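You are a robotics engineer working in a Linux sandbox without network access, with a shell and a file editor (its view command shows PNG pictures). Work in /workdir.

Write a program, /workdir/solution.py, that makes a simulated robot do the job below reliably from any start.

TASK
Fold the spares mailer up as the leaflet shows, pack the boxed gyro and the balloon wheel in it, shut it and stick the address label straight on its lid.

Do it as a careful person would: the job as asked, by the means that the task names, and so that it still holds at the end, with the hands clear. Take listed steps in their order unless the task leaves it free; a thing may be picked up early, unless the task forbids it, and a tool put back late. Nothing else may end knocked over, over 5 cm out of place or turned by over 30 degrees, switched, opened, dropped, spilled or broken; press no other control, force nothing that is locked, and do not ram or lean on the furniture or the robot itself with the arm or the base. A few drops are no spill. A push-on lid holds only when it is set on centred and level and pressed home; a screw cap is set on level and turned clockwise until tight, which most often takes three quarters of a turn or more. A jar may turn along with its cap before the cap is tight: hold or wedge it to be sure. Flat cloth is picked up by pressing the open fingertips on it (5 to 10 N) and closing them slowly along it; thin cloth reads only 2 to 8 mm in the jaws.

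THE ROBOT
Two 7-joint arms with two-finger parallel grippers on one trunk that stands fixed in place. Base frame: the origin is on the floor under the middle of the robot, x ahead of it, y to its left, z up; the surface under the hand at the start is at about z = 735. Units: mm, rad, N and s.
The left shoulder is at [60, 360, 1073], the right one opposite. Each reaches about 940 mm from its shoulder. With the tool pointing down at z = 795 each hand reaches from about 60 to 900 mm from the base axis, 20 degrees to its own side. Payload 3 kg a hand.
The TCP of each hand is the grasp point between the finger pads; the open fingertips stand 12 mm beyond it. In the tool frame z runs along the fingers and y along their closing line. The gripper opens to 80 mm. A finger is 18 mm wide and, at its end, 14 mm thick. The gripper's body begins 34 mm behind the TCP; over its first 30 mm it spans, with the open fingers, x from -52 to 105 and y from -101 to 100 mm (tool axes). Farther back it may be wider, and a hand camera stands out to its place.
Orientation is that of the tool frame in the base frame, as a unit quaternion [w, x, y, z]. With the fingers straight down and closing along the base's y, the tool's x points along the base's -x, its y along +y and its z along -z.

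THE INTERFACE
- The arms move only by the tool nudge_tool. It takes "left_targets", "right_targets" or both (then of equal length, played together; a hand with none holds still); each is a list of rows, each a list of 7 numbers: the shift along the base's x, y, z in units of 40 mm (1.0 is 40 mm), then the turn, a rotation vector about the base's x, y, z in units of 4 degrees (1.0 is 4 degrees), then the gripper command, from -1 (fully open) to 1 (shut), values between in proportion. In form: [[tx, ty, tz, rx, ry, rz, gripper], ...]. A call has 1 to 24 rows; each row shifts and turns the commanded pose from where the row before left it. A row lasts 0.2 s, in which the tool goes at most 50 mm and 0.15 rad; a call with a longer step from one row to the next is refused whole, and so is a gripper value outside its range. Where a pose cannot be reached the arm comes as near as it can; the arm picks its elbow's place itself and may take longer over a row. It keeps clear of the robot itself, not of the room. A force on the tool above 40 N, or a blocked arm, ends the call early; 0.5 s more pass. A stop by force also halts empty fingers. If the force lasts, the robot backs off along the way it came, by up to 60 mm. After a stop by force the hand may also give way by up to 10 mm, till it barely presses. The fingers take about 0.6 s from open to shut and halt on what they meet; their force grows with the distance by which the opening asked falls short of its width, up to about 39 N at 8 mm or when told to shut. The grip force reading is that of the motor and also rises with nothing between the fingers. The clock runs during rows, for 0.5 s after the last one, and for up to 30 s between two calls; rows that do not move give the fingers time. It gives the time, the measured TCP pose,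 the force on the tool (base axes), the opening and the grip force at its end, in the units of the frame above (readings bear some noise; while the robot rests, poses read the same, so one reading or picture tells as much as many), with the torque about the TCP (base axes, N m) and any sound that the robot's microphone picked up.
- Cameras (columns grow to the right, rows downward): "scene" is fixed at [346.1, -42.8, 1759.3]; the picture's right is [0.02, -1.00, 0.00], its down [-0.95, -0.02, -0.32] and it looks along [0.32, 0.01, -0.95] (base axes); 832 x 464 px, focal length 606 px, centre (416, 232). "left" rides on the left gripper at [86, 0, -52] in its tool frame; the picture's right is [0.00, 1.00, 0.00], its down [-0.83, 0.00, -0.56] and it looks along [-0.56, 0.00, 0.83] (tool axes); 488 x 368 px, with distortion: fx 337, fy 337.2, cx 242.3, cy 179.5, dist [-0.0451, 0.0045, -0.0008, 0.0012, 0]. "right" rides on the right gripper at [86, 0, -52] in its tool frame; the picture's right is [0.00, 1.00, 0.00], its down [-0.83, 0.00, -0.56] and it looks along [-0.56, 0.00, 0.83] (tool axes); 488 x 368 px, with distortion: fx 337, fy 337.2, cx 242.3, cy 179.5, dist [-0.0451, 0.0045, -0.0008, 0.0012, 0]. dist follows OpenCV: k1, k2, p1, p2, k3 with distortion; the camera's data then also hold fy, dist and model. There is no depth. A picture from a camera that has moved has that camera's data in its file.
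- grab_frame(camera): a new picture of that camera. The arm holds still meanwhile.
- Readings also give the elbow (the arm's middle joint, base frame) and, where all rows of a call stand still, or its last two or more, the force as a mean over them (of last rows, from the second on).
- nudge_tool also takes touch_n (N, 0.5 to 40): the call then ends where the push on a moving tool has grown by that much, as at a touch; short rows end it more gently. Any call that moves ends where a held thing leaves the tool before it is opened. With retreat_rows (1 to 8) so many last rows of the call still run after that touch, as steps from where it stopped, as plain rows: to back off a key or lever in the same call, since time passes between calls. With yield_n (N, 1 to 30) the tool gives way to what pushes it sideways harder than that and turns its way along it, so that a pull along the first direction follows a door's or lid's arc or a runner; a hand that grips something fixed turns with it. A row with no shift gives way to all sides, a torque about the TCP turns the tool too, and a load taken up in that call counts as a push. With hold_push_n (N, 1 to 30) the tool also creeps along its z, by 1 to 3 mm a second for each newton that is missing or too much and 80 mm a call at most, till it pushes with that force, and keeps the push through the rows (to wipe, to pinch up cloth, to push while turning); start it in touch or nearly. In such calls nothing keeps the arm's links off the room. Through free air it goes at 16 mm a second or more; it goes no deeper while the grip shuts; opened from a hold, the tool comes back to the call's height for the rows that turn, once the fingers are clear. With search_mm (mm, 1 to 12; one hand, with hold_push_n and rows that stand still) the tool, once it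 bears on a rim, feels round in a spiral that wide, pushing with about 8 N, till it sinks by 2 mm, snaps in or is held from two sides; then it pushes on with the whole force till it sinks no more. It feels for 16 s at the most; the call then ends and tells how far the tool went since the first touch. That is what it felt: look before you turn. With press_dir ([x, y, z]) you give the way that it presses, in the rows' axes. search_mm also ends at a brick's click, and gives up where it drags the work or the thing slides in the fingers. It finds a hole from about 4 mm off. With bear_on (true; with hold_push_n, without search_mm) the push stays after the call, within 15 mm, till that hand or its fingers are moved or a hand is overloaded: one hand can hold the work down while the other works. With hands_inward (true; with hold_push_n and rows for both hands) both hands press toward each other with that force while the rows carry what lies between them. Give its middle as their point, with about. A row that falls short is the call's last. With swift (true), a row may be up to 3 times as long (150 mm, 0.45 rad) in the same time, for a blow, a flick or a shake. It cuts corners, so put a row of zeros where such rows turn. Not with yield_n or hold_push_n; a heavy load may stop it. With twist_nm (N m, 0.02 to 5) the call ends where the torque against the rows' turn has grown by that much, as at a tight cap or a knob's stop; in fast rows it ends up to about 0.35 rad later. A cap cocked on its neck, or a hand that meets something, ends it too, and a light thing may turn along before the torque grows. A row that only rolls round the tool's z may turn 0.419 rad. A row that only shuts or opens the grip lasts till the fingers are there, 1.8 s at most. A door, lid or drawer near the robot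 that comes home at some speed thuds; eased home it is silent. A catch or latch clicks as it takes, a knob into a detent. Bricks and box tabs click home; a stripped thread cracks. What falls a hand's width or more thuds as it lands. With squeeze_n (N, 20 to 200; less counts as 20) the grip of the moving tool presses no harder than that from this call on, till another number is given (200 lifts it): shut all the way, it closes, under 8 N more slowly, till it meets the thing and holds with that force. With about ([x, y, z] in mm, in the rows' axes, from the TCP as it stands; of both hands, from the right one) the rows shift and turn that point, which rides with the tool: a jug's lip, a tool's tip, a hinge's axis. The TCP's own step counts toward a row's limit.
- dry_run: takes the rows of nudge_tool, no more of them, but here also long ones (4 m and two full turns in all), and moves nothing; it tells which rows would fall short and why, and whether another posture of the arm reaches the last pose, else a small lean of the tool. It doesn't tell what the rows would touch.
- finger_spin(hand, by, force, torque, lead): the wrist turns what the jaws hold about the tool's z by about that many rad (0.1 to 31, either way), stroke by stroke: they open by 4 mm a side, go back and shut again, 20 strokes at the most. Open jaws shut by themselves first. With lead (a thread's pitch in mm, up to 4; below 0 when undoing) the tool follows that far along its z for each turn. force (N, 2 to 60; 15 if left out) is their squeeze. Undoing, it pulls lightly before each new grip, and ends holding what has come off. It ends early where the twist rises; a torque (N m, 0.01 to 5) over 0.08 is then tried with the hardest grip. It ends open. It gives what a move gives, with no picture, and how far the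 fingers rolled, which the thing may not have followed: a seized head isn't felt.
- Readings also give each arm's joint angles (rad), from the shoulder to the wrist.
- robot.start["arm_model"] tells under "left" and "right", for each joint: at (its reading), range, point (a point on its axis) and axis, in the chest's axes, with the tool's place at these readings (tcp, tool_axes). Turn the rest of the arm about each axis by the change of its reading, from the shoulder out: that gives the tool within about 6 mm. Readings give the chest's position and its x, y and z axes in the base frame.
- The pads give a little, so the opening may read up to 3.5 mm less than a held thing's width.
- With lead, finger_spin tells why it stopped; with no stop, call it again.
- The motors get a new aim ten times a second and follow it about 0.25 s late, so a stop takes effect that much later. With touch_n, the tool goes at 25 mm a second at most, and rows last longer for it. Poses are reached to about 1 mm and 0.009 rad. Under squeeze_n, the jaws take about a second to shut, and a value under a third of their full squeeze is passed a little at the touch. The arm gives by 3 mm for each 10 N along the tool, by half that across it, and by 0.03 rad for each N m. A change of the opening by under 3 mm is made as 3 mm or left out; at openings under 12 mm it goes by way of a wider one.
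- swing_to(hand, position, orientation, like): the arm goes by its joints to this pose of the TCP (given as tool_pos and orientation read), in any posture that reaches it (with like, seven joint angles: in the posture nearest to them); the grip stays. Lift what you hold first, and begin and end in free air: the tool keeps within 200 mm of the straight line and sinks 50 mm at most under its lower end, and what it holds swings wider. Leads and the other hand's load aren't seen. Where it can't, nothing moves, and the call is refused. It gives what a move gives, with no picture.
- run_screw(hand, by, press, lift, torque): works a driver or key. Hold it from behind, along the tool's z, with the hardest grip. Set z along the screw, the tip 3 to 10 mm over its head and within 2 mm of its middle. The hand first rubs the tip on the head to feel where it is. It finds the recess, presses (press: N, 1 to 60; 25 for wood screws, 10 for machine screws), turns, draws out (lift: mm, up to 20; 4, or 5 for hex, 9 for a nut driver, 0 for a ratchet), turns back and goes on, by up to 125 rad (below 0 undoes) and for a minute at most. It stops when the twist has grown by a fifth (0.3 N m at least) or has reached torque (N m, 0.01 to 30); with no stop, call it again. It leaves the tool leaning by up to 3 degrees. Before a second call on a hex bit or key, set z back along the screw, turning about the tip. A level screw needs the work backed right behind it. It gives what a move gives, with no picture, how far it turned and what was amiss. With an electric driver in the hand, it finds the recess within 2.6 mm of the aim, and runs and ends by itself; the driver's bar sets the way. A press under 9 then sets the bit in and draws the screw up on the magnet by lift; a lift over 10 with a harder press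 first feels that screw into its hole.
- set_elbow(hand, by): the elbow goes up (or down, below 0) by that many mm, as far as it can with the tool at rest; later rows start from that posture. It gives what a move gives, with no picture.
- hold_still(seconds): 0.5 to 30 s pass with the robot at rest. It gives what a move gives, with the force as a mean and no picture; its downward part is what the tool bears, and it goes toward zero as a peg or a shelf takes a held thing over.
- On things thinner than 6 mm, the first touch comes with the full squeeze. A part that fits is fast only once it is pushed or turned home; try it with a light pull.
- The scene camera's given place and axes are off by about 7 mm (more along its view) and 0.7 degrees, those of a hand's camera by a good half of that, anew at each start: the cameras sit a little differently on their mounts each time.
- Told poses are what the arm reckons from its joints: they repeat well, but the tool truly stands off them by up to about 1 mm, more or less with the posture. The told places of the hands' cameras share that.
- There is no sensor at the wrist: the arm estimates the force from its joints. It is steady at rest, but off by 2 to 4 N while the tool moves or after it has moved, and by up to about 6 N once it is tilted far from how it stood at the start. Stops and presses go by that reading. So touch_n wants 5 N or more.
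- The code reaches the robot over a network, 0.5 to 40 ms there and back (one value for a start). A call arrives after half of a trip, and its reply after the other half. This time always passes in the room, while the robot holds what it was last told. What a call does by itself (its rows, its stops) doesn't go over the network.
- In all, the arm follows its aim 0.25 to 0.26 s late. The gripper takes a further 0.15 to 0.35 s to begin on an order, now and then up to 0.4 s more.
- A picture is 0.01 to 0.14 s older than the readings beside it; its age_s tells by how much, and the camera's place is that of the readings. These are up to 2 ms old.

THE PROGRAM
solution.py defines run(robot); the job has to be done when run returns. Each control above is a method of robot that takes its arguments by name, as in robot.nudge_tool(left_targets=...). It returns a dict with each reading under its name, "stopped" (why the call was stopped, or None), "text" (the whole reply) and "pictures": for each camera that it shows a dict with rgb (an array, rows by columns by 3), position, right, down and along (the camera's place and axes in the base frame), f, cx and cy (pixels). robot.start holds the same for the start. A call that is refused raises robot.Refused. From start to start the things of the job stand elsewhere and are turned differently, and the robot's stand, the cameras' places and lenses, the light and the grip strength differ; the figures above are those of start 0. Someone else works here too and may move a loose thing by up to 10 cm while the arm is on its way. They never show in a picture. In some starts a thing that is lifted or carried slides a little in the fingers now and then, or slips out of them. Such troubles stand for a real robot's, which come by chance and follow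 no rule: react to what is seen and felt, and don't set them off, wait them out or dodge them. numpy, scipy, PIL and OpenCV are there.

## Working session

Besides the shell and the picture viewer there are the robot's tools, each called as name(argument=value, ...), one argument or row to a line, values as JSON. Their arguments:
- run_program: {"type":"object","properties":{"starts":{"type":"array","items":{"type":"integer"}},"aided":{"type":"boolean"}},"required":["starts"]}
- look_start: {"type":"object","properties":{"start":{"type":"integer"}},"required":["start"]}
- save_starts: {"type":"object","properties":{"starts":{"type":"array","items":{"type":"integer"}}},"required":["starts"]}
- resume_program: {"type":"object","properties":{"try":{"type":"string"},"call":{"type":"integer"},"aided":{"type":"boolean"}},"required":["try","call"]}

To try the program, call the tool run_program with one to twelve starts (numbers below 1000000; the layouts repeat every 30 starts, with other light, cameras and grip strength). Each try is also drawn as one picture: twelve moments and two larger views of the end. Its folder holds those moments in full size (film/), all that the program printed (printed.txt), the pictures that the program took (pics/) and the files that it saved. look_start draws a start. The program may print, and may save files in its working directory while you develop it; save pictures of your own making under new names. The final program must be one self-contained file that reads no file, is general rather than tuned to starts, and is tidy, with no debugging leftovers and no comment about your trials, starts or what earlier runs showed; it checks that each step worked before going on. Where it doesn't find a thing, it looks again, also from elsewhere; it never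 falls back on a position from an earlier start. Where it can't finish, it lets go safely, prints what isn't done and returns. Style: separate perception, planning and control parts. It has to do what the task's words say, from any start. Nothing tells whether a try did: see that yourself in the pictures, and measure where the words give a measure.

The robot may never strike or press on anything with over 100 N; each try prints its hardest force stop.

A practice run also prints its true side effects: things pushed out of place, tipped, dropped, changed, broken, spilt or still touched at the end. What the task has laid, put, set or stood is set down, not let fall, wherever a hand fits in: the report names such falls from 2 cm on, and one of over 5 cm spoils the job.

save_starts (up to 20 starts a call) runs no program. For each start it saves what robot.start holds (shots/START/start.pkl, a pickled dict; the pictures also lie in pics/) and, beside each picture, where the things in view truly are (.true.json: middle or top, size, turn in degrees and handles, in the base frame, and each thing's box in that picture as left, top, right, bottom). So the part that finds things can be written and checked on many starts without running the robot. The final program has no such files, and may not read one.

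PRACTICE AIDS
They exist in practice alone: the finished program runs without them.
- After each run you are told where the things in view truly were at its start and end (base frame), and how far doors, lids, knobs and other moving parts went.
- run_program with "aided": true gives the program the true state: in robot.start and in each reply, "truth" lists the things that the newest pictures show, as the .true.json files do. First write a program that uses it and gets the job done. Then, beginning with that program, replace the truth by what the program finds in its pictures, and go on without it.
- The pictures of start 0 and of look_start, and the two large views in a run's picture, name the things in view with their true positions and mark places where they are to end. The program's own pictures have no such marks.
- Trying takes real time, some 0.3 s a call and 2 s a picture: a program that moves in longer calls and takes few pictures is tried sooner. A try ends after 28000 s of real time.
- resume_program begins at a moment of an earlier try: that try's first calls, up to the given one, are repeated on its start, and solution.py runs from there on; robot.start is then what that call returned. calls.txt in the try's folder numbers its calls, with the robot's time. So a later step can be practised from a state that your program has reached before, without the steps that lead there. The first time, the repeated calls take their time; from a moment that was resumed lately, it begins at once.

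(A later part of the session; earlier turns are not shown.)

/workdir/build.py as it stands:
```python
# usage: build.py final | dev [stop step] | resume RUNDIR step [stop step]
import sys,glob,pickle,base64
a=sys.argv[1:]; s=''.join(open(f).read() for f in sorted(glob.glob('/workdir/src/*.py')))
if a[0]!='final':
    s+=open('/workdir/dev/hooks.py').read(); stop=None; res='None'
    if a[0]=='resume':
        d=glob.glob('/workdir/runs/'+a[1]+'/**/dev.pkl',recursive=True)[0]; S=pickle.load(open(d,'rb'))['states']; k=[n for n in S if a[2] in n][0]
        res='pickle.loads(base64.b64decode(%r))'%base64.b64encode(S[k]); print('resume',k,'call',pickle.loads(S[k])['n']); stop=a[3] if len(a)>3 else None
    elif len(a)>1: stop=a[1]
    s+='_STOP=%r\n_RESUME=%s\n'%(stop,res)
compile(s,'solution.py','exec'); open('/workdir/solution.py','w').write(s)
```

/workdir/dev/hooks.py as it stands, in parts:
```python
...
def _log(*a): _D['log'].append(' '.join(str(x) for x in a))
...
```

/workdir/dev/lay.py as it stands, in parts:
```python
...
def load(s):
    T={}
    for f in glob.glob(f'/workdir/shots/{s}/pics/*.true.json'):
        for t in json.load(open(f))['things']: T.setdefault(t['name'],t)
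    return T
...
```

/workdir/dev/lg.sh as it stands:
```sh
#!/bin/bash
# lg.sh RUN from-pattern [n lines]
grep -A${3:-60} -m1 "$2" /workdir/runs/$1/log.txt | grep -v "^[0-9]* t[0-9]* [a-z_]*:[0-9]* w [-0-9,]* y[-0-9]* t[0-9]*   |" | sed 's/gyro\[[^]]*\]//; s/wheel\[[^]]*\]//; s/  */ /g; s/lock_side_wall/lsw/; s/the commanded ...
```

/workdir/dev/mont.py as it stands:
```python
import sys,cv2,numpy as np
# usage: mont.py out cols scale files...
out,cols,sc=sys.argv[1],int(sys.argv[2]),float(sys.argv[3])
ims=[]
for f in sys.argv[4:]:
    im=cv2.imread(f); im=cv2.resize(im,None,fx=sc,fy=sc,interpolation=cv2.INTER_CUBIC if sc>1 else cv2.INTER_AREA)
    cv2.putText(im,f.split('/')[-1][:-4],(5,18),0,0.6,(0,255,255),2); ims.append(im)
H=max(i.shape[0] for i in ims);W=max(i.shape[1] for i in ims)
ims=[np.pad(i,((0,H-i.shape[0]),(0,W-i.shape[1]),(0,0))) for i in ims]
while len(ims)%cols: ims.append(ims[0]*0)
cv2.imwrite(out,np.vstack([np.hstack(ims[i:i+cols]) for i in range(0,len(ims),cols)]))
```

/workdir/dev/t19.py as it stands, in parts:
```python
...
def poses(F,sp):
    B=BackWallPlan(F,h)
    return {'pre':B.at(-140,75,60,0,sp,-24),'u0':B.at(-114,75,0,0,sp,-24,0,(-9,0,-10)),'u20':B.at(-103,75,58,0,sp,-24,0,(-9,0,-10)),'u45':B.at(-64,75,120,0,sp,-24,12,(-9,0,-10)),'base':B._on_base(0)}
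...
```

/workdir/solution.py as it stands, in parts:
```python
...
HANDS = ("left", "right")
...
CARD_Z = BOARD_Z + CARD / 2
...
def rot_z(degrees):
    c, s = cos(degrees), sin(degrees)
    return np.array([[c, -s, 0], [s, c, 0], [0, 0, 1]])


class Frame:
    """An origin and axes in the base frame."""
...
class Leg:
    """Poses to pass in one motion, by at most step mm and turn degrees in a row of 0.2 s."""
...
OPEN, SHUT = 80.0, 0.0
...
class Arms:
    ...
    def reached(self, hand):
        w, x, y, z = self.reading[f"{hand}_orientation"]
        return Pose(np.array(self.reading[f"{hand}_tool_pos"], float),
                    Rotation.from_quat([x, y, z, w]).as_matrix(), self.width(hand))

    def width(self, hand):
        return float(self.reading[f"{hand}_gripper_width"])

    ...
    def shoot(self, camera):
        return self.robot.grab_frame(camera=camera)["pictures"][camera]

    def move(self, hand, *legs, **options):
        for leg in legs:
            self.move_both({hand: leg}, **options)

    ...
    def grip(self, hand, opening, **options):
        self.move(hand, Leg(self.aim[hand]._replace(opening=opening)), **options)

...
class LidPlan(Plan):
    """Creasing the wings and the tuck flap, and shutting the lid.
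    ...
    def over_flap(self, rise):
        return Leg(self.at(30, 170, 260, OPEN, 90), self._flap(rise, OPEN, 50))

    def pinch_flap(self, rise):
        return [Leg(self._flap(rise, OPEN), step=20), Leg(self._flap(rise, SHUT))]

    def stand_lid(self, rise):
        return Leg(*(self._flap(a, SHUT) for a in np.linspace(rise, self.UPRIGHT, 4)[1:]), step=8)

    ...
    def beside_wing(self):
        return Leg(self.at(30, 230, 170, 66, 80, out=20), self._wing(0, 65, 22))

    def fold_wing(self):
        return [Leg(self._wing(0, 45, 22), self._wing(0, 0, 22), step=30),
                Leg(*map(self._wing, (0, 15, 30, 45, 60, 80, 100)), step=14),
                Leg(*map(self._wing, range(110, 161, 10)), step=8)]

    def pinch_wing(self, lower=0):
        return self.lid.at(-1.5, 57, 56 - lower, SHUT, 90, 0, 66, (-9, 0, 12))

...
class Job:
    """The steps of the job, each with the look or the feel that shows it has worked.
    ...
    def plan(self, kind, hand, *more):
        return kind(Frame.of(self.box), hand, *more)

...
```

View /workdir/runs/082_start105/film.png

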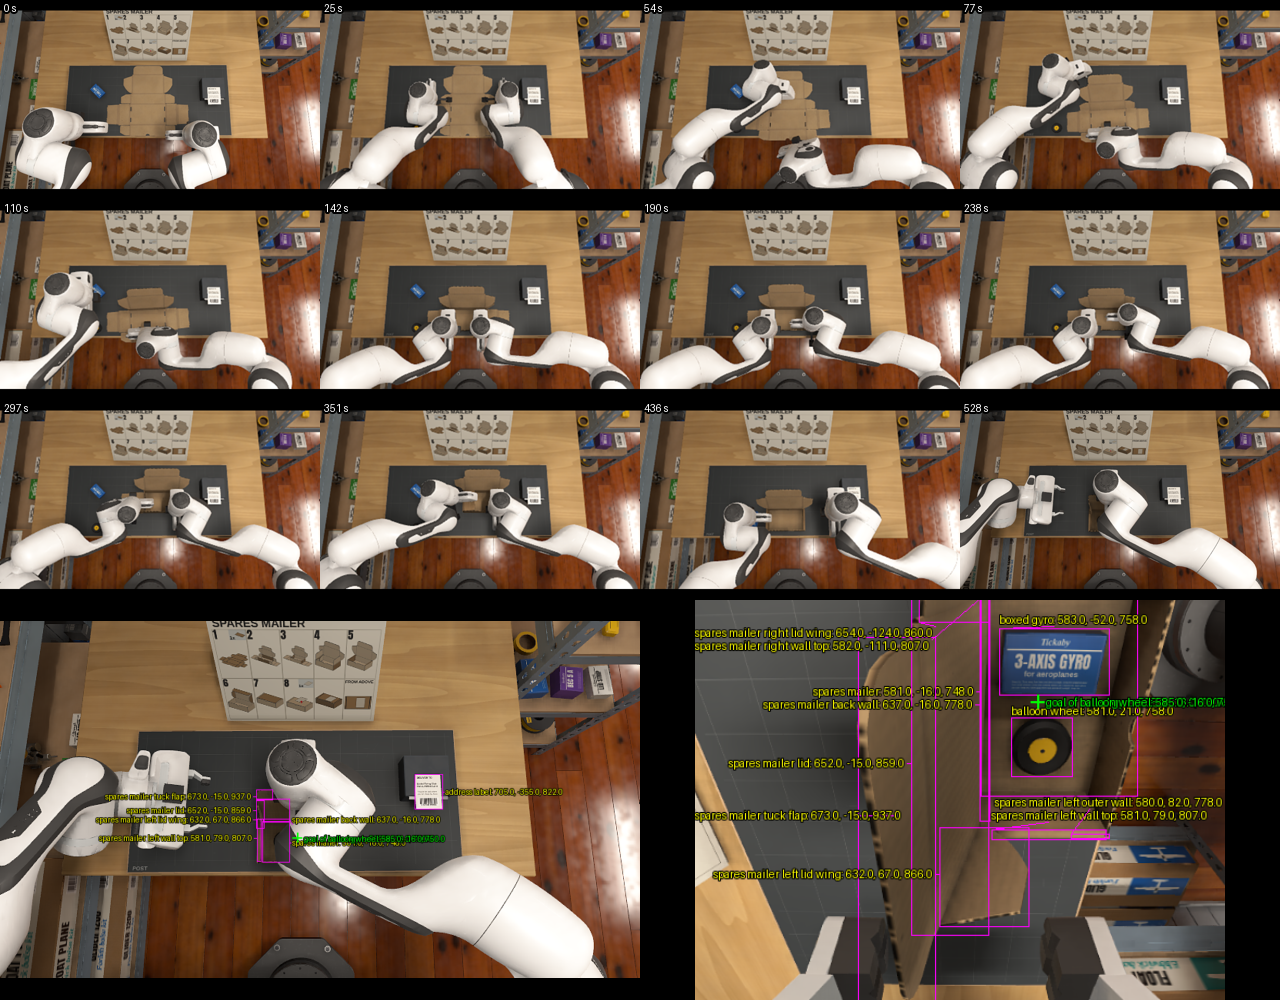

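```bash
cd /workdir/dev; cat > widths.py <<'EOF'
import pickle,glob,collections,numpy as np
for d in sorted(glob.glob('/workdir/runs/07[6-9]*/dev.pkl')+glob.glob('/workdir/runs/080*/dev.pkl')):
    D=pickle.load(open(d,'rb')); out=collections.OrderedDict()
    C=D['calls']
    for i,c in enumerate(C):
        w=c['where'].split(':')[0]
        for h in('left','right'):
            t=c['args'].get(h+'_targets')
            if t and len(t)==1 and t[0][6]>0.99 and not np.any(np.abs(t[0][:6])>1e-6):
                out.setdefault(w[:11]+h[0],[]).append('%.1f/%.0f'%(c[h+'_gripper_width'],c[h+'_finger_force']))
    print(d.split('/')[-2][-10:],' '.join(k+':'+','.join(v) for k,v in out.items() if not k.startswith('pack') ))
EOF
python3 widths.py | cut -c1-260
```

```text
076_start6 lock_side_wr:17.8/22
077_start6 lock_side_wr:9.6/22
78_start15 raise_frontr:2.8/41 hold_for_ril:2.4/41 lock_side_wr:9.1/42 hold_for_ler:2.4/42 lock_side_wl:8.8/41
78_start16 raise_frontr:2.7/37 hold_for_ril:2.0/37 lock_side_wr:15.6/33 hold_for_ler:2.7/37 lock_side_wl:8.8/36 crease_wingr:2.7/37,5.8/37 crease_wingl:5.8/37
78_start17 raise_frontr:2.8/38 hold_for_ril:2.5/38 lock_side_wr:8.7/31 hold_for_ler:2.3/38 lock_side_wl:16.6/31,9.2/38 crease_wingr:2.5/37,6.2/20 crease_wingl:5.8/38
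78_start18 raise_frontr:2.9/24 hold_for_ril:2.9/24 lock_side_wr:10.2/16 hold_for_ler:2.6/24 lock_side_wl:9.3/24 crease_wingr:2.9/24,6.1/24 crease_wingl:6.1/24
78_start20 raise_frontr:2.7/37 hold_for_ril:2.7/37 lock_side_wr:9.1/37 hold_for_ler:2.7/37 lock_side_wl:9.1/37 crease_wingr:2.7/36,6.1/19 crease_wingl:5.7/37
78_start21 raise_frontr:3.0/24 hold_for_ril:2.8/24 lock_side_wr:9.7/23 hold_for_ler:2.8/24 lock_side_wl:9.7/24 crease_wingr:2.8/24,6.2/24 crease_wingl:5.5/24
78_start23 raise_frontr:2.8/34 hold_for_ril:2.8/34 lock_side_wr:13.7/28 hold_for_ler:2.5/34 lock_side_wl:8.7/34 crease_wingr:2.5/34,6.2/17 crease_wingl:5.6/34
78_start24 raise_frontr:2.7/41 hold_for_ril:2.7/41 lock_side_wr:8.5/41 hold_for_ler:2.7/41 lock_side_wl:8.8/41 crease_wingr:2.7/41,5.4/41 crease_wingl:5.4/41
079_start0 raise_frontr:2.9/39 hold_for_ril:2.5/39 lock_side_wr:8.6/39 hold_for_ler:2.5/39 lock_side_wl:9.0/39 crease_wingr:2.5/39,5.4/39 crease_wingl:6.1/39
79_start11 raise_frontr:2.7/34 hold_for_ril:2.7/34 lock_side_wr:8.8/25 hold_for_ler:2.7/34 lock_side_wl:9.0/34 crease_wingr:2.6/34,6.1/34 crease_wingl:5.8/34
79_start12 raise_frontr:2.6/44 hold_for_ril:2.6/44 lock_side_wr:9.0/44 hold_for_ler:2.6/44 lock_side_wl:9.0/44 crease_wingr:2.6/44,5.4/44 crease_wingl:5.4/44
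79_start13 raise_frontr:2.7/39 hold_for_ril:2.7/40 lock_side_wr:8.8/39 hold_for_ler:2.7/39 lock_side_wl:8.8/38 crease_wingr:2.7/39,6.1/39 crease_wingl:5.4/39
79_start25 raise_frontr:2.7/38 hold_for_ril:2.4/38 lock_side_wr:9.0/27 hold_for_ler:2.7/38 lock_side_wl:8.7/27 crease_wingr:2.7/38,5.7/38 crease_wingl:6.0/38
79_start26 raise_frontr:3.0/27 hold_for_ril:2.6/26 lock_side_wr:9.2/19 hold_for_ler:2.6/27 lock_side_wl:9.2/27 crease_wingr:2.6/28,6.7/28 crease_wingl:5.5/27
79_start27 raise_frontr:2.8/42 hold_for_ril:2.3/42 lock_side_wr:9.0/42 hold_for_ler:2.5/42 lock_side_wl:8.7/30 crease_wingr:2.5/42,5.5/42 crease_wingl:5.3/42
79_start29 raise_frontr:2.7/38 hold_for_ril:2.7/38 lock_side_wr:8.6/38 hold_for_ler:2.3/38 lock_side_wl:15.6/33 crease_wingr:2.7/38,5.5/38 crease_wingl:5.9/37
079_start4 raise_frontr:3.0/22 hold_for_ril:2.7/22 lock_side_wr:20.1/21,15.3/22,9.3/22 hold_for_ler:2.7/22 lock_side_wl:9.6/22 crease_wingr:2.7/22,6.3/22 crease_wingl:5.7/22
079_start5 raise_frontr:2.8/35 hold_for_ril:2.3/35 lock_side_wr:9.0/36 hold_for_ler:2.5/36 lock_side_wl:8.7/35 crease_wingr:2.5/35,6.0/21 crease_wingl:6.0/35
079_start6 raise_frontr:3.0/22 hold_for_ril:3.0/21 lock_side_wr:10.0/22 hold_for_ler:3.0/22 lock_side_wl:12.6/13 crease_wingr:3.0/22,5.9/10 crease_wingl:6.7/22
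079_start7 raise_frontr:2.6/43 hold_for_ril:2.6/42 lock_side_wr:8.9/43 hold_for_ler:2.4/43 lock_side_wl:16.3/38,8.9/43 crease_wingr:2.6/43,5.3/42 crease_wingl:5.8/44
80_start31 raise_frontr:2.6/36 hold_for_ril:2.6/36 lock_side_wr:8.9/27 hold_for_ler:2.6/36 lock_side_wl:17.0/26,8.9/36 crease_wingr:2.6/36,5.9/36 crease_wingl:5.5/36
80_start32 raise_frontr:2.7/42 hold_for_ril:2.6/42 lock_side_wr:16.0/32,9.2/42 hold_for_ler:2.6/42 lock_side_wl:8.8/42 crease_wingr:2.6/42,5.6/42 crease_wingl:5.9/42
80_start38 raise_frontr:2.7/35 hold_for_ril:2.7/35 lock_side_wr:9.0/35 hold_for_ler:2.5/35 lock_side_wl:9.0/35 crease_wingr:2.5/34,6.3/20 crease_wingl:5.7/35
80_start39 raise_frontr:2.7/30 hold_for_ril:2.7/30 lock_side_wr:9.0/30,9.0/30 hold_for_ler:2.7/30 lock_side_wl:14.8/25,9.0/30 crease_wingr:2.7/30,5.9/23 crease_wingl:5.5/30
80_start40 raise_frontr:2.9/27 hold_for_ril:2.7/27 lock_side_wr:8.8/27 hold_for_ler:2.7/27 lock_side_wl:9.2/27 crease_wingr:2.7/27,6.3/27 crease_wingl:5.4/27
80_start44 raise_frontr:2.8/31 hold_for_ril:2.8/31 lock_side_wr:9.9/21 hold_for_ler:2.8/31 lock_side_wl:8.7/30 crease_wingr:2.8/32,5.9/31 crease_wingl:5.9/31
80_start49 raise_frontr:2.6/41 hold_for_ril:2.6/41 lock_side_wr:8.6/41 hold_for_ler:2.6/41 lock_side_wl:9.0/41 crease_wingr:2.6/41,5.7/41 crease_wingl:5.5/42
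80_start58 raise_frontr:2.8/25 hold_for_ril:2.8/25 lock_side_wr:10.4/17 hold_for_ler:2.8/25 lock_side_wl:18.4/22,9.2/25 crease_wingr:2.8/25,6.8/21 crease_wingl:5.2/25
```

```bash
cd /workdir; ls runs/082_start105/pics/*.png | tail -6; python3 dev/mont.py tmp/m.png 2 1.3 $(ls runs/082_start105/pics/*.png | tail -2) $(ls runs/082_start104/pics/*.png | awk -F/ '{print}' | tail -22 | head -4); python3 build.py dev "shutting the lid"
```

```text
runs/082_start105/pics/296_left.png
runs/082_start105/pics/299_left.png
runs/082_start105/pics/303_left.png
runs/082_start105/pics/314_left.png
runs/082_start105/pics/319_left.png
runs/082_start105/pics/320_right.png
```

View /workdir/tmp/m.png

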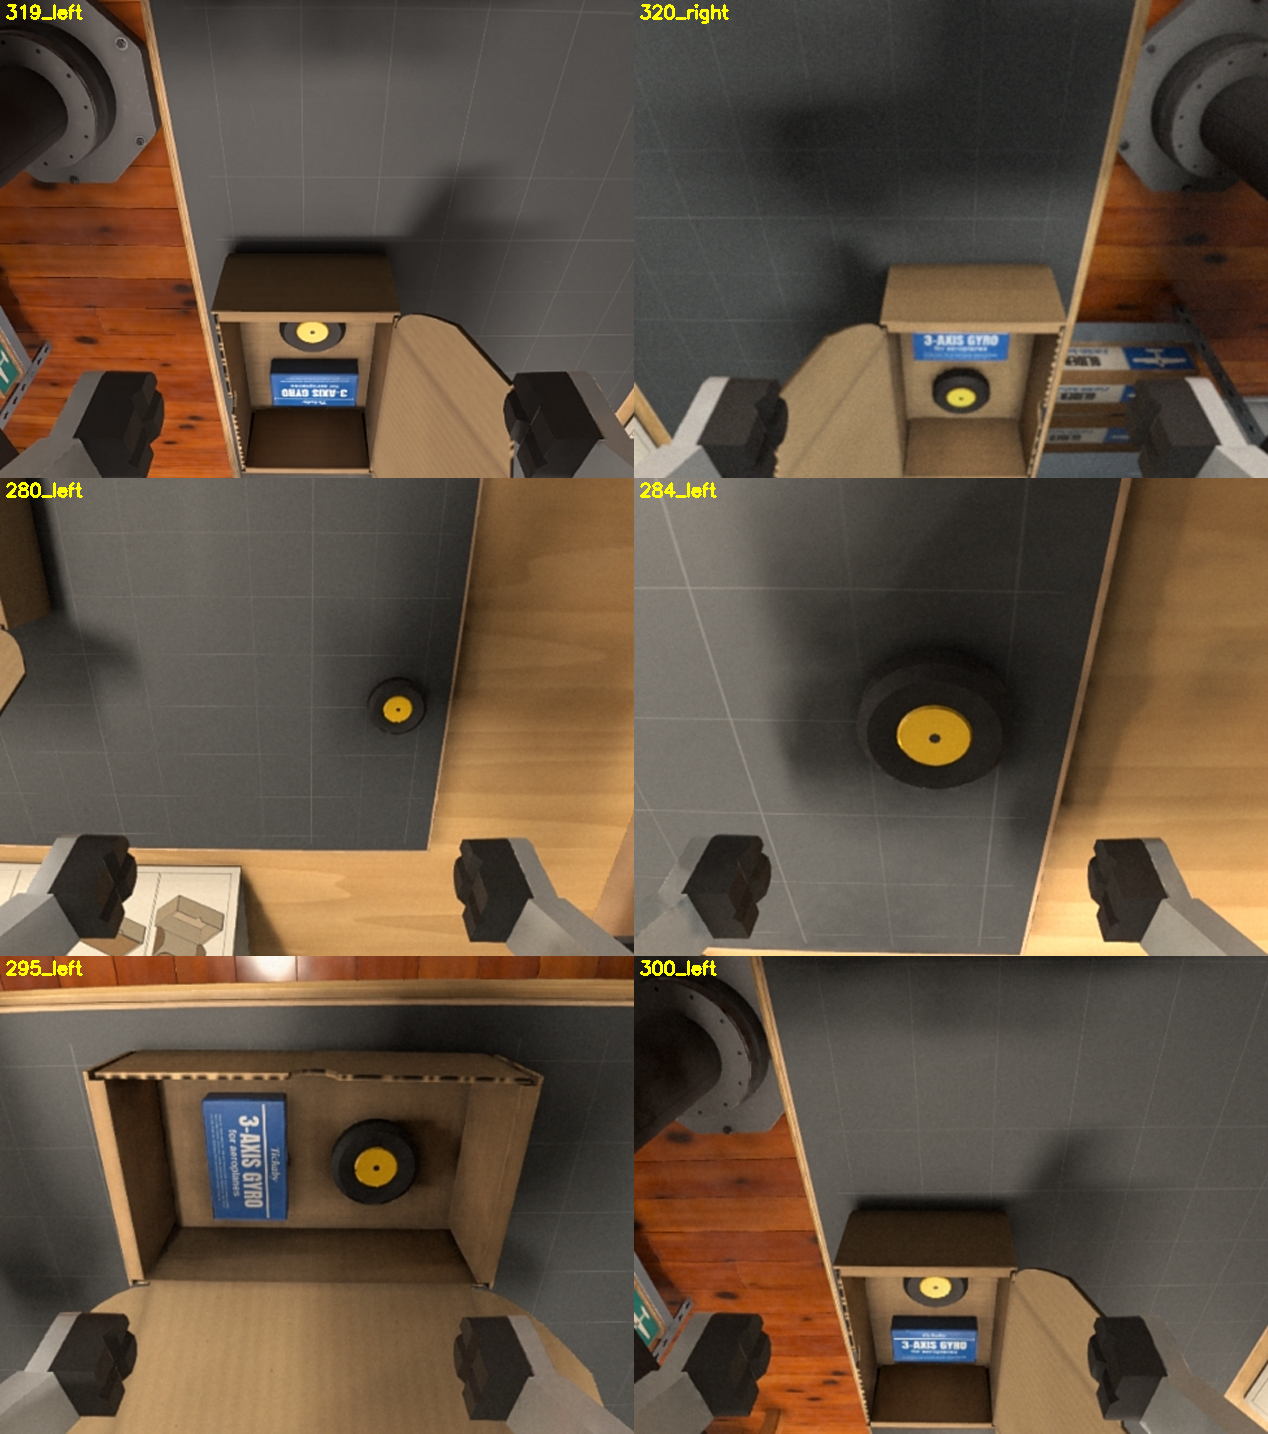

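run_program(
  starts=[105,135],
  aided=true,
)

```text
start 105: the program ran to its end; ended at 542 s after 317 calls; force stops 0; side effects: none; picture: runs/083_start105/film.png
truly, at the start (base frame, mm): spares mailer middle [616.0, -11.0, 748.0], turned -90.0 degrees; boxed gyro middle [742.0, 265.0, 755.0], turned 47.0 degrees; spares mailer inside top [620.0, -11.0, 750.0], turned -90.0 degrees; balloon wheel middle [542.0, 259.0, 755.0], turned -130.0 degrees; address label middle [705.0, -355.0, 822.0], turned -90.0 degrees; spares mailer right front ear middle [533.0, -131.0, 748.0], turned to -0.0 degrees (shut 90.0, open 0.0); spares mailer right inner wall middle [618.0, -202.0, 748.0], turned to -0.0 degrees (shut 90.0, open 0.0); spares mailer right wall top middle [617.0, -170.0, 748.0], turned to -0.0 degrees (shut 90.0, open 0.0); spares mailer right outer wall middle [617.0, -138.0, 748.0], turned to 0.0 degrees (shut 90.0, open 0.0); spares mailer front wall middle [531.0, -11.0, 748.0], turned to 0.0 degrees (shut 90.0, open 0.0); spares mailer right back ear middle [701.0, -130.0, 748.0], turned to 0.0 degrees (shut 90.0, open 0.0); spares mailer left inner wall middle [614.0, 181.0, 748.0], turned to -0.0 degrees (shut 90.0, open 0.0); spares mailer left front ear middle [531.0, 109.0, 748.0], turned to -0.0 degrees (shut 90.0, open 0.0); spares mailer left wall top middle [615.0, 149.0, 748.0], turned to -0.0 degrees (shut 90.0, open 0.0); spares mailer left outer wall middle [615.0, 117.0, 748.0], turned to 0.0 degrees (shut 90.0, open 0.0); label feeder middle [743.0, -355.0, 784.0], turned -90.0 degrees
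truly, at the end (base frame, mm): spares mailer middle [587.0, -2.0, 748.0], turned -88.0 degrees; boxed gyro middle [588.0, -36.0, 758.0], turned -179.0 degrees; spares mailer inside top [591.0, -2.0, 750.0], turned -88.0 degrees; balloon wheel middle [587.0, 35.0, 758.0], turned -131.0 degrees; address label middle [705.0, -355.0, 822.0], turned -90.0 degrees; spares mailer tuck flap middle [627.0, -1.0, 929.0], turned to 62.7 degrees (shut 90.0, open 0.0); spares mailer lid middle [646.0, -1.0, 861.0], turned to -4.5 degrees (shut 90.0, open 0.0); spares mailer right lid wing middle [627.0, -84.0, 864.0], turned to 101.9 degrees (shut 90.0, open 0.0); spares mailer left lid wing middle [623.0, 81.0, 864.0], turned to 103.5 degrees (shut 90.0, open 0.0); spares mailer right wall top middle [590.0, -97.0, 807.0], turned to 88.6 degrees (shut 90.0, open 0.0); spares mailer left wall top middle [584.0, 93.0, 806.0], turned to 91.5 degrees (shut 90.0, open 0.0); spares mailer back wall middle [643.0, -1.0, 778.0], turned to 90.9 degrees (shut 90.0, open 0.0); spares mailer right back ear middle [621.0, -96.0, 776.0], turned to 89.5 degrees (shut 90.0, open 0.0); spares mailer right inner wall middle [589.0, -94.0, 778.0], turned to 90.7 degrees (shut 90.0, open 0.0); spares mailer right outer wall middle [590.0, -101.0, 778.0], turned to 89.5 degrees (shut 90.0, open 0.0); spares mailer left outer wall middle [584.0, 96.0, 778.0], turned to 89.5 degrees (shut 90.0, open 0.0)
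truly, parts that move: spares mailer right front ear turns from 90 (shut) to 0 (open) degrees: -0 at the start, -0 to 163 on the way, 89.5 at the end; spares mailer right inner wall turns from 90 (shut) to 0 (open) degrees: -0 at the start, -0 to 136 on the way, 90.7 at the end; spares mailer right wall top turns from 90 (shut) to 0 (open) degrees: -0 at the start, -0.1 to 90.6 on the way, 88.6 at the end; spares mailer right outer wall turns from 90 (shut) to 0 (open) degrees: 0 at the start, 0 to 90.6 on the way, 89.5 at the end; spares mailer front wall turns from 90 (shut) to 0 (open) degrees: 0 at the start, 0 to 92.1 on the way, 90.5 at the end; spares mailer right back ear turns from 90 (shut) to 0 (open) degrees: 0 at the start, -32.3 to 161.1 on the way, 89.5 at the end; spares mailer left inner wall turns from 90 (shut) to 0 (open) degrees: -0 at the start, -0 to 110 on the way, 87.8 at the end; spares mailer left front ear turns from 90 (shut) to 0 (open) degrees: -0 at the start, -0 to 161 on the way, 89.5 at the end
Stopped while shutting the lid: dev stop.
Not done: shutting the lid, peeling the label, sticking the label on

start 135: the program ran to its end; ended at 546 s after 307 calls; force stops 0; side effects: none; picture: runs/083_start135/film.png
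truly, at the start (base frame, mm): spares mailer middle [616.0, -11.0, 748.0], turned -90.0 degrees; boxed gyro middle [742.0, 265.0, 755.0], turned 47.0 degrees; spares mailer inside top [620.0, -11.0, 750.0], turned -90.0 degrees; balloon wheel middle [542.0, 259.0, 755.0], turned -130.0 degrees; address label middle [705.0, -355.0, 822.0], turned -90.0 degrees; spares mailer left inner wall middle [614.0, 181.0, 748.0], turned to -0.0 degrees (shut 90.0, open 0.0); spares mailer left wall top middle [615.0, 149.0, 748.0], turned to -0.0 degrees (shut 90.0, open 0.0); spares mailer right inner wall middle [618.0, -202.0, 748.0], turned to -0.0 degrees (shut 90.0, open 0.0); spares mailer left outer wall middle [615.0, 117.0, 748.0], turned to 0.0 degrees (shut 90.0, open 0.0); spares mailer right wall top middle [617.0, -170.0, 748.0], turned to -0.0 degrees (shut 90.0, open 0.0); spares mailer left back ear middle [699.0, 110.0, 748.0], turned to 0.0 degrees (shut 90.0, open 0.0); spares mailer right outer wall middle [617.0, -138.0, 748.0], turned to 0.0 degrees (shut 90.0, open 0.0); label feeder middle [743.0, -355.0, 784.0], turned -90.0 degrees; spares mailer left front ear middle [531.0, 109.0, 748.0], turned to -0.0 degrees (shut 90.0, open 0.0); spares mailer right front ear middle [533.0, -131.0, 748.0], turned to -0.0 degrees (shut 90.0, open 0.0); spares mailer right back ear middle [701.0, -130.0, 748.0], turned to 0.0 degrees (shut 90.0, open 0.0)
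truly, at the end (base frame, mm): spares mailer middle [560.0, -55.0, 748.0], turned -87.0 degrees; boxed gyro middle [568.0, -90.0, 758.0], turned -179.0 degrees; spares mailer inside top [564.0, -55.0, 750.0], turned -87.0 degrees; balloon wheel middle [565.0, -19.0, 758.0], turned -129.0 degrees; address label middle [705.0, -355.0, 822.0], turned -90.0 degrees; spares mailer tuck flap middle [602.0, -53.0, 929.0], turned to 62.6 degrees (shut 90.0, open 0.0); spares mailer lid middle [620.0, -52.0, 861.0], turned to -5.4 degrees (shut 90.0, open 0.0); spares mailer right lid wing middle [603.0, -136.0, 864.0], turned to 101.8 degrees (shut 90.0, open 0.0); spares mailer left lid wing middle [595.0, 29.0, 864.0], turned to 103.5 degrees (shut 90.0, open 0.0); spares mailer right wall top middle [565.0, -150.0, 807.0], turned to 89.9 degrees (shut 90.0, open 0.0); spares mailer left wall top middle [556.0, 40.0, 807.0], turned to 90.0 degrees (shut 90.0, open 0.0); spares mailer back wall middle [616.0, -52.0, 778.0], turned to 91.0 degrees (shut 90.0, open 0.0); spares mailer right back ear middle [596.0, -148.0, 776.0], turned to 89.5 degrees (shut 90.0, open 0.0); spares mailer right inner wall middle [564.0, -146.0, 778.0], turned to 89.4 degrees (shut 90.0, open 0.0); spares mailer right outer wall middle [565.0, -153.0, 778.0], turned to 89.5 degrees (shut 90.0, open 0.0); spares mailer left outer wall middle [555.0, 44.0, 778.0], turned to 89.5 degrees (shut 90.0, open 0.0)
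truly, parts that move: spares mailer left inner wall turns from 90 (shut) to 0 (open) degrees: -0 at the start, -0 to 106.6 on the way, 89.3 at the end; spares mailer left wall top turns from 90 (shut) to 0 (open) degrees: -0 at the start, -0.1 to 98.9 on the way, 90 at the end; spares mailer right inner wall turns from 90 (shut) to 0 (open) degrees: -0 at the start, -0 to 108.9 on the way, 89.4 at the end; spares mailer left outer wall turns from 90 (shut) to 0 (open) degrees: 0 at the start, 0 to 90.5 on the way, 89.5 at the end; spares mailer right wall top turns from 90 (shut) to 0 (open) degrees: -0 at the start, -0 to 98.6 on the way, 89.9 at the end; spares mailer left back ear turns from 90 (shut) to 0 (open) degrees: 0 at the start, -58.9 to 157.8 on the way, 89.5 at the end; spares mailer right outer wall turns from 90 (shut) to 0 (open) degrees: 0 at the start, -0.4 to 90.5 on the way, 89.5 at the end; spares mailer left front ear turns from 90 (shut) to 0 (open) degrees: -0 at the start, -0 to 166.4 on the way, 89.5 at the end
Stopped while shutting the lid: dev stop.
Not done: shutting the lid, peeling the label, sticking the label on
```

```bash
cd /workdir; dev/lg.sh 083_start105 "== letting go" 200 190 | grep -v " pack:" | head -60; echo; dev/lg.sh 083_start135 "== letting go" 200 190 | grep -v " pack:" | head -42
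```

```text
== letting go of the tray after call 220
221 t396 leave_tray:1 l 681,-89,748 y0 t0 | l[0,-3,0] w80 s16 r[2,2,15] w3 
222 t398 leave_tray:1 l 681,-89,748 y0 t0 | l[1,0,-1] w80 s-4 r[2,2,15] w3 
223 t401 leave_tray:2 r 583,-5,749 y0 t0 | l[0,0,-1] w80 r[0,0,2] w3 s67 
224 t402 leave_tray:2 r 583,-5,748 y0 t0 | l[0,0,-1] w80 r[-1,-2,9] w3 s67 
225 t403 leave_tray:2 r 583,-5,748 y0 t0 | l[0,-1,-1] w80 r[-2,-3,14] w3 s67 
226 t404 leave_tray:3 r 583,-5,748 y0 t0 | l[0,-1,-1] w80 r[1,0,3] w40 s67 
227 t406 leave_tray:3 r 583,-5,748 y0 t0 | l[0,0,0] w80 r[1,1,2] w80 s66 
228 t409 leave_tray:4 lr 583,-5,748 y0 t0 | l[0,-2,0] w80 s-2 r[0,1,1] w80 s61 
232 t412 leave_tray:4 lr 583,-5,748 y0 t0 | l[-1,0,-1] w80 s-1 r[0,1,1] w80 s68 
 FIT mailer [230, 231, 234, 235] err [-0.3 0.8 0.1] sup 0.69 n268 x=582.7 y=-4.2 yaw=0.1 lid=-26.6
== packing the gyro after call 235
 FIT boxed gyro [238] err [-0. 0.7 -0.1] sup 0.79 n68 x=742.0 y=265.7 yaw=-43.1
 FIND boxed gyro [238] score 0.77 
 FIT boxed gyro [242] err [ 1.3 -0.1 -0.3] sup 0.95 n55 x=743.3 y=264.9 yaw=-43.3
 FIND boxed gyro [242] score 0.64 
 FIT boxed gyro [253] err [4.4 0.8 0. ] sup 0.71 n68 x=591.4 y=-38.2 yaw=-90.0
 FIND boxed gyro [253] score 0.78 
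== packing the wheel after call 253
 FIND balloon wheel [256] score 0.34 none
 FIND balloon wheel [256, 259] score 0.35 none
 FIT balloon wheel [256, 259, 262] err [-0.3 0.5 40. ] sup 1.00 n68 x=541.7 y=259.5 yaw=0.0
 FIND balloon wheel [256, 259, 262] score 0.93 
 FIT balloon wheel [266] err [-0.6 1.1 40. ] sup 1.00 n29 x=541.4 y=260.1 yaw=0.0
 FIND balloon wheel [266] score 0.85 
 FIT balloon wheel [276] err [-0.6 0.7 42. ] sup 1.00 n40 x=585.4 y=38.7 yaw=0.0
 FIND balloon wheel [276] score 0.91 
== creasing the wings after call 276
277 t475 crease_wings:3 l 582,2,748 y0 t0 | l[1,-1,0] w80 s-9 r[0,2,1] w80 
278 t477 crease_wings:3 l 582,2,748 y0 t0 | l[0,0,0] w80 s-0 r[0,1,2] w80 
279 t479 crease_wings:4 lr 582,2,748 y0 t0 | l[-1,-1,-1] w80 s-0 r[-1,0,1] w80 s67 
 FIT mailer [281, 282] err [ 1. -1.8 -0.3] sup 0.57 n128 x=583.0 y=0.2 yaw=-0.3 lid=-22.9
283 t482 crease_wings:7 r 582,2,748 y0 t0 | l[-1,-1,-2] w80 r[0,1,2] w80 s37 
284 t484 crease_wings:8 lr 582,2,748 y0 t0 | l[0,-1,1] w66 s7 r[0,1,1] w80 s44 
285 t485 crease_wings:9 r 582,2,748 y0 t0 | l[0,-1,1] w66 r[0,1,2] w80 s43 
286 t486 crease_wings:9 r 590,1,748 y0 t0 lid=-19 T=17 | l[0,-1,1] w66 r[0,0,4] w3 s44 
287 t489 crease_wings:9 r 581,1,750 y0 t1 lid=-10 T=7 | l[0,-2,1] w66 r[1,-1,1] w3 s43 
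288 t490 crease_wings:10 l 581,2,750 y0 t1 | l[0,-2,2] w66 s8 r[1,-1,2] w3 
289 t493 crease_wings:10 l 572,-5,751 y1 t1 Lw=95 lid=-12 T=10 | l[-1,2,4] w66 s12 r[1,-2,1] w3 
290 t494 crease_wings:10 l 583,-2,750 y-1 t1 Lw=158 lid=-7 T=6 | l[0,0,3] w21 s14 r[1,-2,2] w3 
291 t496 crease_wings:10 l 585,-2,750 y0 t1 Lw=172 | l[-1,1,2] w6 s14 r[2,-2,3] w3 
292 t496 crease_wings:10 l 585,-2,750 y0 t1 | l[-1,1,3] w6 s14 r[2,-2,3] w3 
293 t498 crease_wings:12 r 587,-3,749 y2 t0 | l[1,-1,2] w6 r[0,0,2] w60 s42 
294 t499 crease_wings:13 l 587,-3,748 y2 t0 | l[1,-1,13] w6 s14 r[0,0,2] w60 
295 t501 crease_wings:14 r 587,-3,748 y2 t0 | l[1,-2,14] w6 r[1,1,0] w66 s50 
296 t502 crease_wings:14 r 587,-3,748 y2 t0 | l[0,-2,13] w6 r[0,-2,1] w66 s71 
297 t504 crease_wings:15 r 587,-3,748 y2 t0 | l[1,-1,12] w6 r[1,-1,1] w66 s21 
298 t506 crease_wings:16 r 587,-3,748 y2 t0 | l[2,-3,13] w6 r[1,-3,1] w66 s23 
299 t508 crease_wings:16 r 584,-1,748 y0 t0 Rw=101 | l[0,-1,13] w6 r[1,-4,0] w66 s32 
300 t510 crease_wings:16 r 586,-2,748 y1 t0 Rw=151 | l[0,0,13] w6 r[0,-4,2] w21 s34 
301 t511 crease_wings:16 r 583,-1,749 y0 t0 Rw=172 | l[-3,0,14] w6 r[2,-6,1] w6 s34 
302 t512 crease_wings:16 r 583,-1,749 y0 t0 | l[-3,0,14] w6 r[2,-6,1] w6 s34 
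303 t517 crease_wings:17 w 583,-1,748 y0 t0 | l[-2,0,14] w6 r[2,-6,1] w6 
304 t520 crease_wings:18 r 584,-1,748 y0 t0 Rw=102 | l[-1,0,13] w6 r[2,0,0] w66 s31 
305 t521 crease_wings:18 r 584,-1,749 y0 t0 T=4 | l[-2,1,14] w6 r[1,-2,0] w66 s29 
306 t523 crease_wings:19 r 584,-1,748 y0 t0 | l[-1,0,14] w6 r[1,-2,0] w66 s79 
307 t526 crease_wings:20 r 584,-1,748 y0 t0 | l[-1,0,14] w6 r[0,0,1] w70 s41 
308 t527 crease_wings:21 r 584,-1,748 y0 t0 | l[-1,0,14] w6 r[0,0,2] w70 s61 
309 t528 crease_wings:22 r 584,-1,748 y0 t0 | l[-1,-1,14] w6 r[1,-1,2] w70 s61 
310 t531 crease_wings:22 r 584,-1,749 y0 t0 lid=-5 T=106 | l[-4,1,14] w6 r[3,0,7] w70 s61 

== letting go of the tray after call 215
216 t380 leave_tray:1 l 680,-89,749 y0 t0 | l[3,0,0] w80 s15 r[3,0,14] w2 
217 t382 leave_tray:1 l 680,-89,748 y0 t0 | l[1,2,0] w80 s-5 r[3,1,14] w2 
218 t385 leave_tray:2 r 581,-5,749 y0 t1 | l[3,2,1] w80 r[1,0,-1] w2 s65 
219 t386 leave_tray:2 r 581,-5,748 y0 t0 | l[3,2,1] w80 r[0,-2,3] w2 s64 
220 t387 leave_tray:2 r 581,-5,748 y0 t0 | l[3,2,1] w80 r[-2,-4,12] w2 s64 
221 t388 leave_tray:2 r 581,-5,748 y0 t0 | l[3,2,1] w80 r[-3,-5,17] w2 s64 
222 t389 leave_tray:3 r 564,-5,749 y0 t0 | l[3,2,1] w80 r[1,-1,0] w40 s64 
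223 t391 leave_tray:3 r 556,-57,748 y0 t0 lid=-25 | l[4,2,1] w80 r[0,2,-2] w80 s64 
224 t392 leave_tray:4 lr 556,-57,748 y0 t0 | l[3,1,0] w80 s-2 r[0,-1,-2] w80 s58 
228 t396 leave_tray:4 lr 556,-57,748 y0 t0 | l[2,0,1] w80 s-1 r[-1,0,-2] w80 s65 
 FIT mailer [226, 227, 230, 231] err [25.8 44.4 0.3] sup 0.01 n279 x=581.8 y=-12.6 yaw=0.3 lid=-27.8
== packing the gyro after call 231
 FIT boxed gyro [234] err [ 0. 0.7 -0.1] sup 0.97 n68 x=742.0 y=266.7 yaw=-43.1
 FIND boxed gyro [234] score 0.76 
 FIT boxed gyro [238] err [ 0.5 0.3 -0.3] sup 0.66 n68 x=742.5 y=266.3 yaw=-43.3
 FIND boxed gyro [238] score 0.65 
 FIT boxed gyro [249] err [-2. -0.4 -0.3] sup 0.54 n68 x=563.0 y=-92.4 yaw=-91.3
 FIND boxed gyro [249] score 0.77 
== packing the wheel after call 249
 FIT balloon wheel [252] err [-1.1 0.9 40. ] sup 1.00 n24 x=540.9 y=259.9 yaw=0.0
 FIND balloon wheel [252] score 0.50 
 FIT balloon wheel [256] err [-1.8 1. 40. ] sup 1.00 n30 x=540.2 y=260.0 yaw=0.0
 FIND balloon wheel [256] score 0.86 
 FIT balloon wheel [266] err [-1.4 0.4 42. ] sup 0.88 n42 x=564.6 y=-14.6 yaw=0.0
 FIND balloon wheel [266] score 0.86 
== creasing the wings after call 266
267 t480 crease_wings:3 l 556,-51,748 y0 t0 | l[3,1,0] w80 s-8 r[0,0,-1] w80 
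268 t482 crease_wings:3 l 556,-51,748 y0 t0 | l[2,1,-1] w80 s-2 r[0,-1,-2] w80 
269 t483 crease_wings:4 lr 556,-51,748 y0 t0 | l[2,1,2] w80 s-1 r[0,2,-1] w80 s65 
 FIT mailer [271, 272] err [ 0.4 -0.1 0. ] sup 0.52 n134 x=556.4 y=-51.1 yaw=0.0 lid=-26.4
273 t486 crease_wings:7 r 556,-51,748 y0 t0 | l[2,2,2] w80 r[2,-1,-1] w80 s38 
274 t488 crease_wings:8 lr 556,-51,748 y0 t0 | l[0,-1,3] w66 s3 r[-1,-2,-2] w80 s43 
275 t489 crease_wings:9 r 556,-51,748 y0 t0 | l[1,0,2] w66 r[0,0,0] w80 s43 
276 t491 crease_wings:9 r 564,-51,749 y0 t1 lid=-20 T=20 | l[1,0,2] w66 r[0,1,2] w2 s43 
277 t492 crease_wings:9 r 551,-51,751 y0 t3 lid=-13 T=9 | l[1,0,1] w66 r[0,-1,-2] w2 s41 
278 t494 crease_wings:10 l 551,-51,751 y0 t3 | l[1,1,2] w66 s5 r[0,-1,-2] w2 
279 t497 crease_wings:10 l 546,-55,751 y0 t2 Lw=94 lid=-15 T=11 | l[2,2,3] w66 s9 r[0,-2,-3] w2 
280 t499 crease_wings:10 l 557,-52,751 y0 t2 Lw=157 lid=-9 T=7 | l[1,4,2] w20 s11 r[3,-2,-1] w2 
281 t500 crease_wings:10 l 558,-52,751 y0 t2 Lw=172 | l[1,4,2] w6 s11 r[2,-2,-2] w2 
282 t501 crease_wings:10 l 558,-52,751 y0 t2 | l[1,4,2] w6 s11 r[2,-2,-2] w2 
283 t502 crease_wings:12 r 560,-55,750 y2 t2 | l[2,1,4] w5 r[2,2,-1] w60 s41 
```

```bash
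cd /workdir; python3 build.py resume 083_start105 "creasing the wings" "shutting the lid"; cat >> solution.py <<'EOF'
def _cw(self):
    arms=self.arms
    arms.aim={h:arms.reached(h) for h in HANDS}
    p=arms.reached('left'); ref=LidPlan(Frame((0,0,CARD_Z),np.eye(3)),'left').beside_wing().poses[-1]
    R=p.axes@ref.axes.T; yaw=math.degrees(math.atan2(R[1,0],R[0,0])); o=p.position-rot_z(yaw)@(ref.position-(0,0,CARD_Z))
    self.box.update(x=o[0],y=o[1],yaw=yaw)
    left, right = self.plan(LidPlan, "left"), self.plan(LidPlan, "right")
    rise=min(np.arange(80,140,.5),key=lambda a:np.linalg.norm(right.over_flap(a).poses[-1].position-arms.reached('right').position))
    _log('BOX',o,yaw,rise,right.over_flap(rise).poses[-1].position-arms.reached('right').position)
    arms.move("right", *right.pinch_flap(rise), right.stand_lid(rise))
    for c in ('left','right'): arms.shoot(c)
    for leg in left.fold_wing()+[Leg(left.pinch_wing())]:
        arms.move('left',leg)
        for c in ('left','right'): arms.shoot(c)
    arms.grip('left',SHUT); _log(arms.width('left'),arms.width('right'))
    for c in ('left','right','scene'): arms.shoot(c)
Job.crease_wings=_cw
EOF
```

```text
resume creasing the wings call 276
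```

resume_program(
  try="082_start105",
  call=283,
  aided=true,
)

```text
start 105: the program ran to its end; ended at 502 s after 25 calls; force stops 0; side effects: none; picture: runs/084_start105/film.png
truly, at the start (base frame, mm): spares mailer middle [616.0, -11.0, 748.0], turned -90.0 degrees; boxed gyro middle [742.0, 265.0, 755.0], turned 47.0 degrees; spares mailer inside top [620.0, -11.0, 750.0], turned -90.0 degrees; balloon wheel middle [542.0, 259.0, 755.0], turned -130.0 degrees; address label middle [705.0, -355.0, 822.0], turned -90.0 degrees; spares mailer right front ear middle [533.0, -131.0, 748.0], turned to -0.0 degrees (shut 90.0, open 0.0); spares mailer right inner wall middle [618.0, -202.0, 748.0], turned to -0.0 degrees (shut 90.0, open 0.0); spares mailer right wall top middle [617.0, -170.0, 748.0], turned to -0.0 degrees (shut 90.0, open 0.0); spares mailer right outer wall middle [617.0, -138.0, 748.0], turned to 0.0 degrees (shut 90.0, open 0.0); spares mailer front wall middle [531.0, -11.0, 748.0], turned to 0.0 degrees (shut 90.0, open 0.0); spares mailer right back ear middle [701.0, -130.0, 748.0], turned to 0.0 degrees (shut 90.0, open 0.0); spares mailer left inner wall middle [614.0, 181.0, 748.0], turned to -0.0 degrees (shut 90.0, open 0.0); spares mailer left front ear middle [531.0, 109.0, 748.0], turned to -0.0 degrees (shut 90.0, open 0.0); spares mailer left wall top middle [615.0, 149.0, 748.0], turned to -0.0 degrees (shut 90.0, open 0.0); spares mailer left outer wall middle [615.0, 117.0, 748.0], turned to 0.0 degrees (shut 90.0, open 0.0); label feeder middle [743.0, -355.0, 784.0], turned -90.0 degrees
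truly, at the end (base frame, mm): spares mailer middle [562.0, 44.0, 748.0], turned -93.0 degrees; boxed gyro middle [549.0, -23.0, 758.0], turned 177.0 degrees; spares mailer inside top [566.0, 43.0, 750.0], turned -93.0 degrees; balloon wheel middle [551.0, 46.0, 758.0], turned -149.0 degrees; address label middle [705.0, -355.0, 822.0], turned -90.0 degrees; spares mailer tuck flap middle [657.0, 39.0, 935.0], turned to 17.8 degrees (shut 90.0, open 0.0); spares mailer lid middle [637.0, 40.0, 858.0], turned to -20.8 degrees (shut 90.0, open 0.0); spares mailer right lid wing middle [632.0, -68.0, 859.0], turned to 0.0 degrees (shut 90.0, open 0.0); spares mailer left lid wing middle [626.0, 141.0, 865.0], turned to 52.2 degrees (shut 90.0, open 0.0); spares mailer right wall top middle [557.0, -52.0, 807.0], turned to 88.8 degrees (shut 90.0, open 0.0); spares mailer left wall top middle [566.0, 139.0, 807.0], turned to 89.2 degrees (shut 90.0, open 0.0); spares mailer back wall middle [618.0, 41.0, 778.0], turned to 90.4 degrees (shut 90.0, open 0.0); spares mailer right inner wall middle [557.0, -48.0, 778.0], turned to 90.5 degrees (shut 90.0, open 0.0); spares mailer left inner wall middle [566.0, 135.0, 778.0], turned to 90.0 degrees (shut 90.0, open 0.0); spares mailer right outer wall middle [557.0, -55.0, 778.0], turned to 89.5 degrees (shut 90.0, open 0.0); spares mailer left outer wall middle [567.0, 142.0, 778.0], turned to 89.5 degrees (shut 90.0, open 0.0)
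truly, parts that move: spares mailer right front ear turns from 90 (shut) to 0 (open) degrees: -0 at the start, -0 to 161.7 on the way, 89.5 at the end; spares mailer right inner wall turns from 90 (shut) to 0 (open) degrees: -0 at the start, -0 to 135.8 on the way, 90.5 at the end; spares mailer right wall top turns from 90 (shut) to 0 (open) degrees: -0 at the start, -0.1 to 90.7 on the way, 88.8 at the end; spares mailer right outer wall turns from 90 (shut) to 0 (open) degrees: 0 at the start, 0 to 90.6 on the way, 89.5 at the end; spares mailer front wall turns from 90 (shut) to 0 (open) degrees: 0 at the start, 0 to 91.8 on the way, 90.8 at the end; spares mailer right back ear turns from 90 (shut) to 0 (open) degrees: 0 at the start, -32.1 to 160.9 on the way, 89.5 at the end; spares mailer left inner wall turns from 90 (shut) to 0 (open) degrees: -0 at the start, -0 to 110.9 on the way, 90 at the end; spares mailer left front ear turns from 90 (shut) to 0 (open) degrees: -0 at the start, -0 to 160 on the way, 89.5 at the end
Stopped while shutting the lid: dev stop.
Not done: shutting the lid, peeling the label, sticking the label on
```

```bash
cd /workdir; cut -c1-250 runs/084_start105/log.txt; ls runs/084_start105/pics/*.png | tail -14
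```

```text
== creasing the wings after call 276
BOX [585.1   3.2 747.9] 1.0070041896687332 113.0 [0.4 0.5 0.4]
277 t486 - r 583,3,748 y0 t0 B=90 LBe=90 Li=90 Lo=90 Lt=89 lid=-23 RBe=90 Rt=89  gyro[589, -34, 758, -90, 0] wheel[587, 39, 758, -41, 0] label[705, -355, 822, 0, 0] | l[-2,-2,2] w66 r[-1,0,3] w80 s44  
278 t487 - r 593,2,748 y1 t0 lid=-19 T=17  gyro[599, -35, 758, -89, 0] wheel[596, 39, 758, -40, 0] | l[-2,-2,2] w66 r[-1,0,4] w3 s44  
279 t489 - r 582,2,750 y1 t1 lid=-10 Ri=90 Ro=90 T=7  gyro[587, -35, 760, -89, 1] wheel[585, 38, 760, -40, 1] | l[-1,-2,2] w66 r[1,1,1] w3 s43  
282 t490 - l 582,2,750 y1 t1  wheel[585, 39, 760, -40, 1] | l[0,-1,2] w66 s8 r[1,1,2] w3  
285 t493 - l 563,-22,751 y11 t1 LFe=90 Lw=53 lid=-15 T=12  gyro[575, -57, 761, -80, 1] wheel[559, 15, 760, -31, 1] | l[0,4,6] w66 s12 r[0,-4,1] w5  
288 t495 - l 558,-24,756 y2 t4 Lw=92 lid=-19 T=18  gyro[564, -59, 768, -89, 4] wheel[560, 14, 763, -39, 4] | l[0,18,3] w21 s13 r[2,-14,9] w3  
291 t496 - l 555,-23,764 y0 t9 Lw=96 lid=-12  gyro[559, -56, 777, 266, 9] wheel[560, 16, 771, -45, 9] | l[-4,18,3] w0 s14 r[4,-16,10] w3  
294 t497 - l 555,-24,764 y0 t9   | l[-3,18,3] w0 s14 r[4,-16,10] w3  
0.0 2.7
298 t498 give_up:4 l 555,-37,757 y8 t5 Lw=88 lid=-22  gyro[561, -68, 769, -85, 5] wheel[552, 3, 763, -37, 5] | l[0,15,-1] w40 s14 r[1,-13,9] w4  
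299 t500 give_up:5 l 557,43,778 y1 t18 Lw=53  gyro[549, -24, 768, -89, 18] wheel[546, 41, 788, -57, 18] | l[0,-1,1] w40 s9 r[1,0,1] w3  
300 t501 give_up:4 r 562,44,748 y-3 t0   gyro[549, -23, 758, 267, 0] wheel[551, 46, 758, -59, 0] | l[0,-1,2] w40 r[1,0,2] w43 s43  
301 t502 give_up:5 r 562,44,748 y-3 t0   | l[0,-1,2] w40 r[0,0,0] w43 s42  
END {'B': 90.5, 'LBe': 89.5, 'Li': 90.0, 'Lo': 89.5, 'Lt': 89.3, 'lid': -21.9, 'RBe': 89.5, 'Rt': 89.0, 'T': 18.1, 'Ri': 90.3, 'Ro': 89.5, 'LFe': 89.5, 'Lw': 52.6} [([258.1, 354.1, 1332.9], [-0.138, 0.408, 0.407, 1.95, 1.265, 1.026, -2.121]), ([321.0
runs/084_start105/pics/328_left.png
runs/084_start105/pics/329_right.png
runs/084_start105/pics/331_left.png
runs/084_start105/pics/332_right.png
runs/084_start105/pics/334_left.png
runs/084_start105/pics/335_right.png
runs/084_start105/pics/337_left.png
runs/084_start105/pics/338_right.png
runs/084_start105/pics/340_left.png
runs/084_start105/pics/341_right.png
runs/084_start105/pics/343_left.png
runs/084_start105/pics/344_right.png
runs/084_start105/pics/345_scene.png
```

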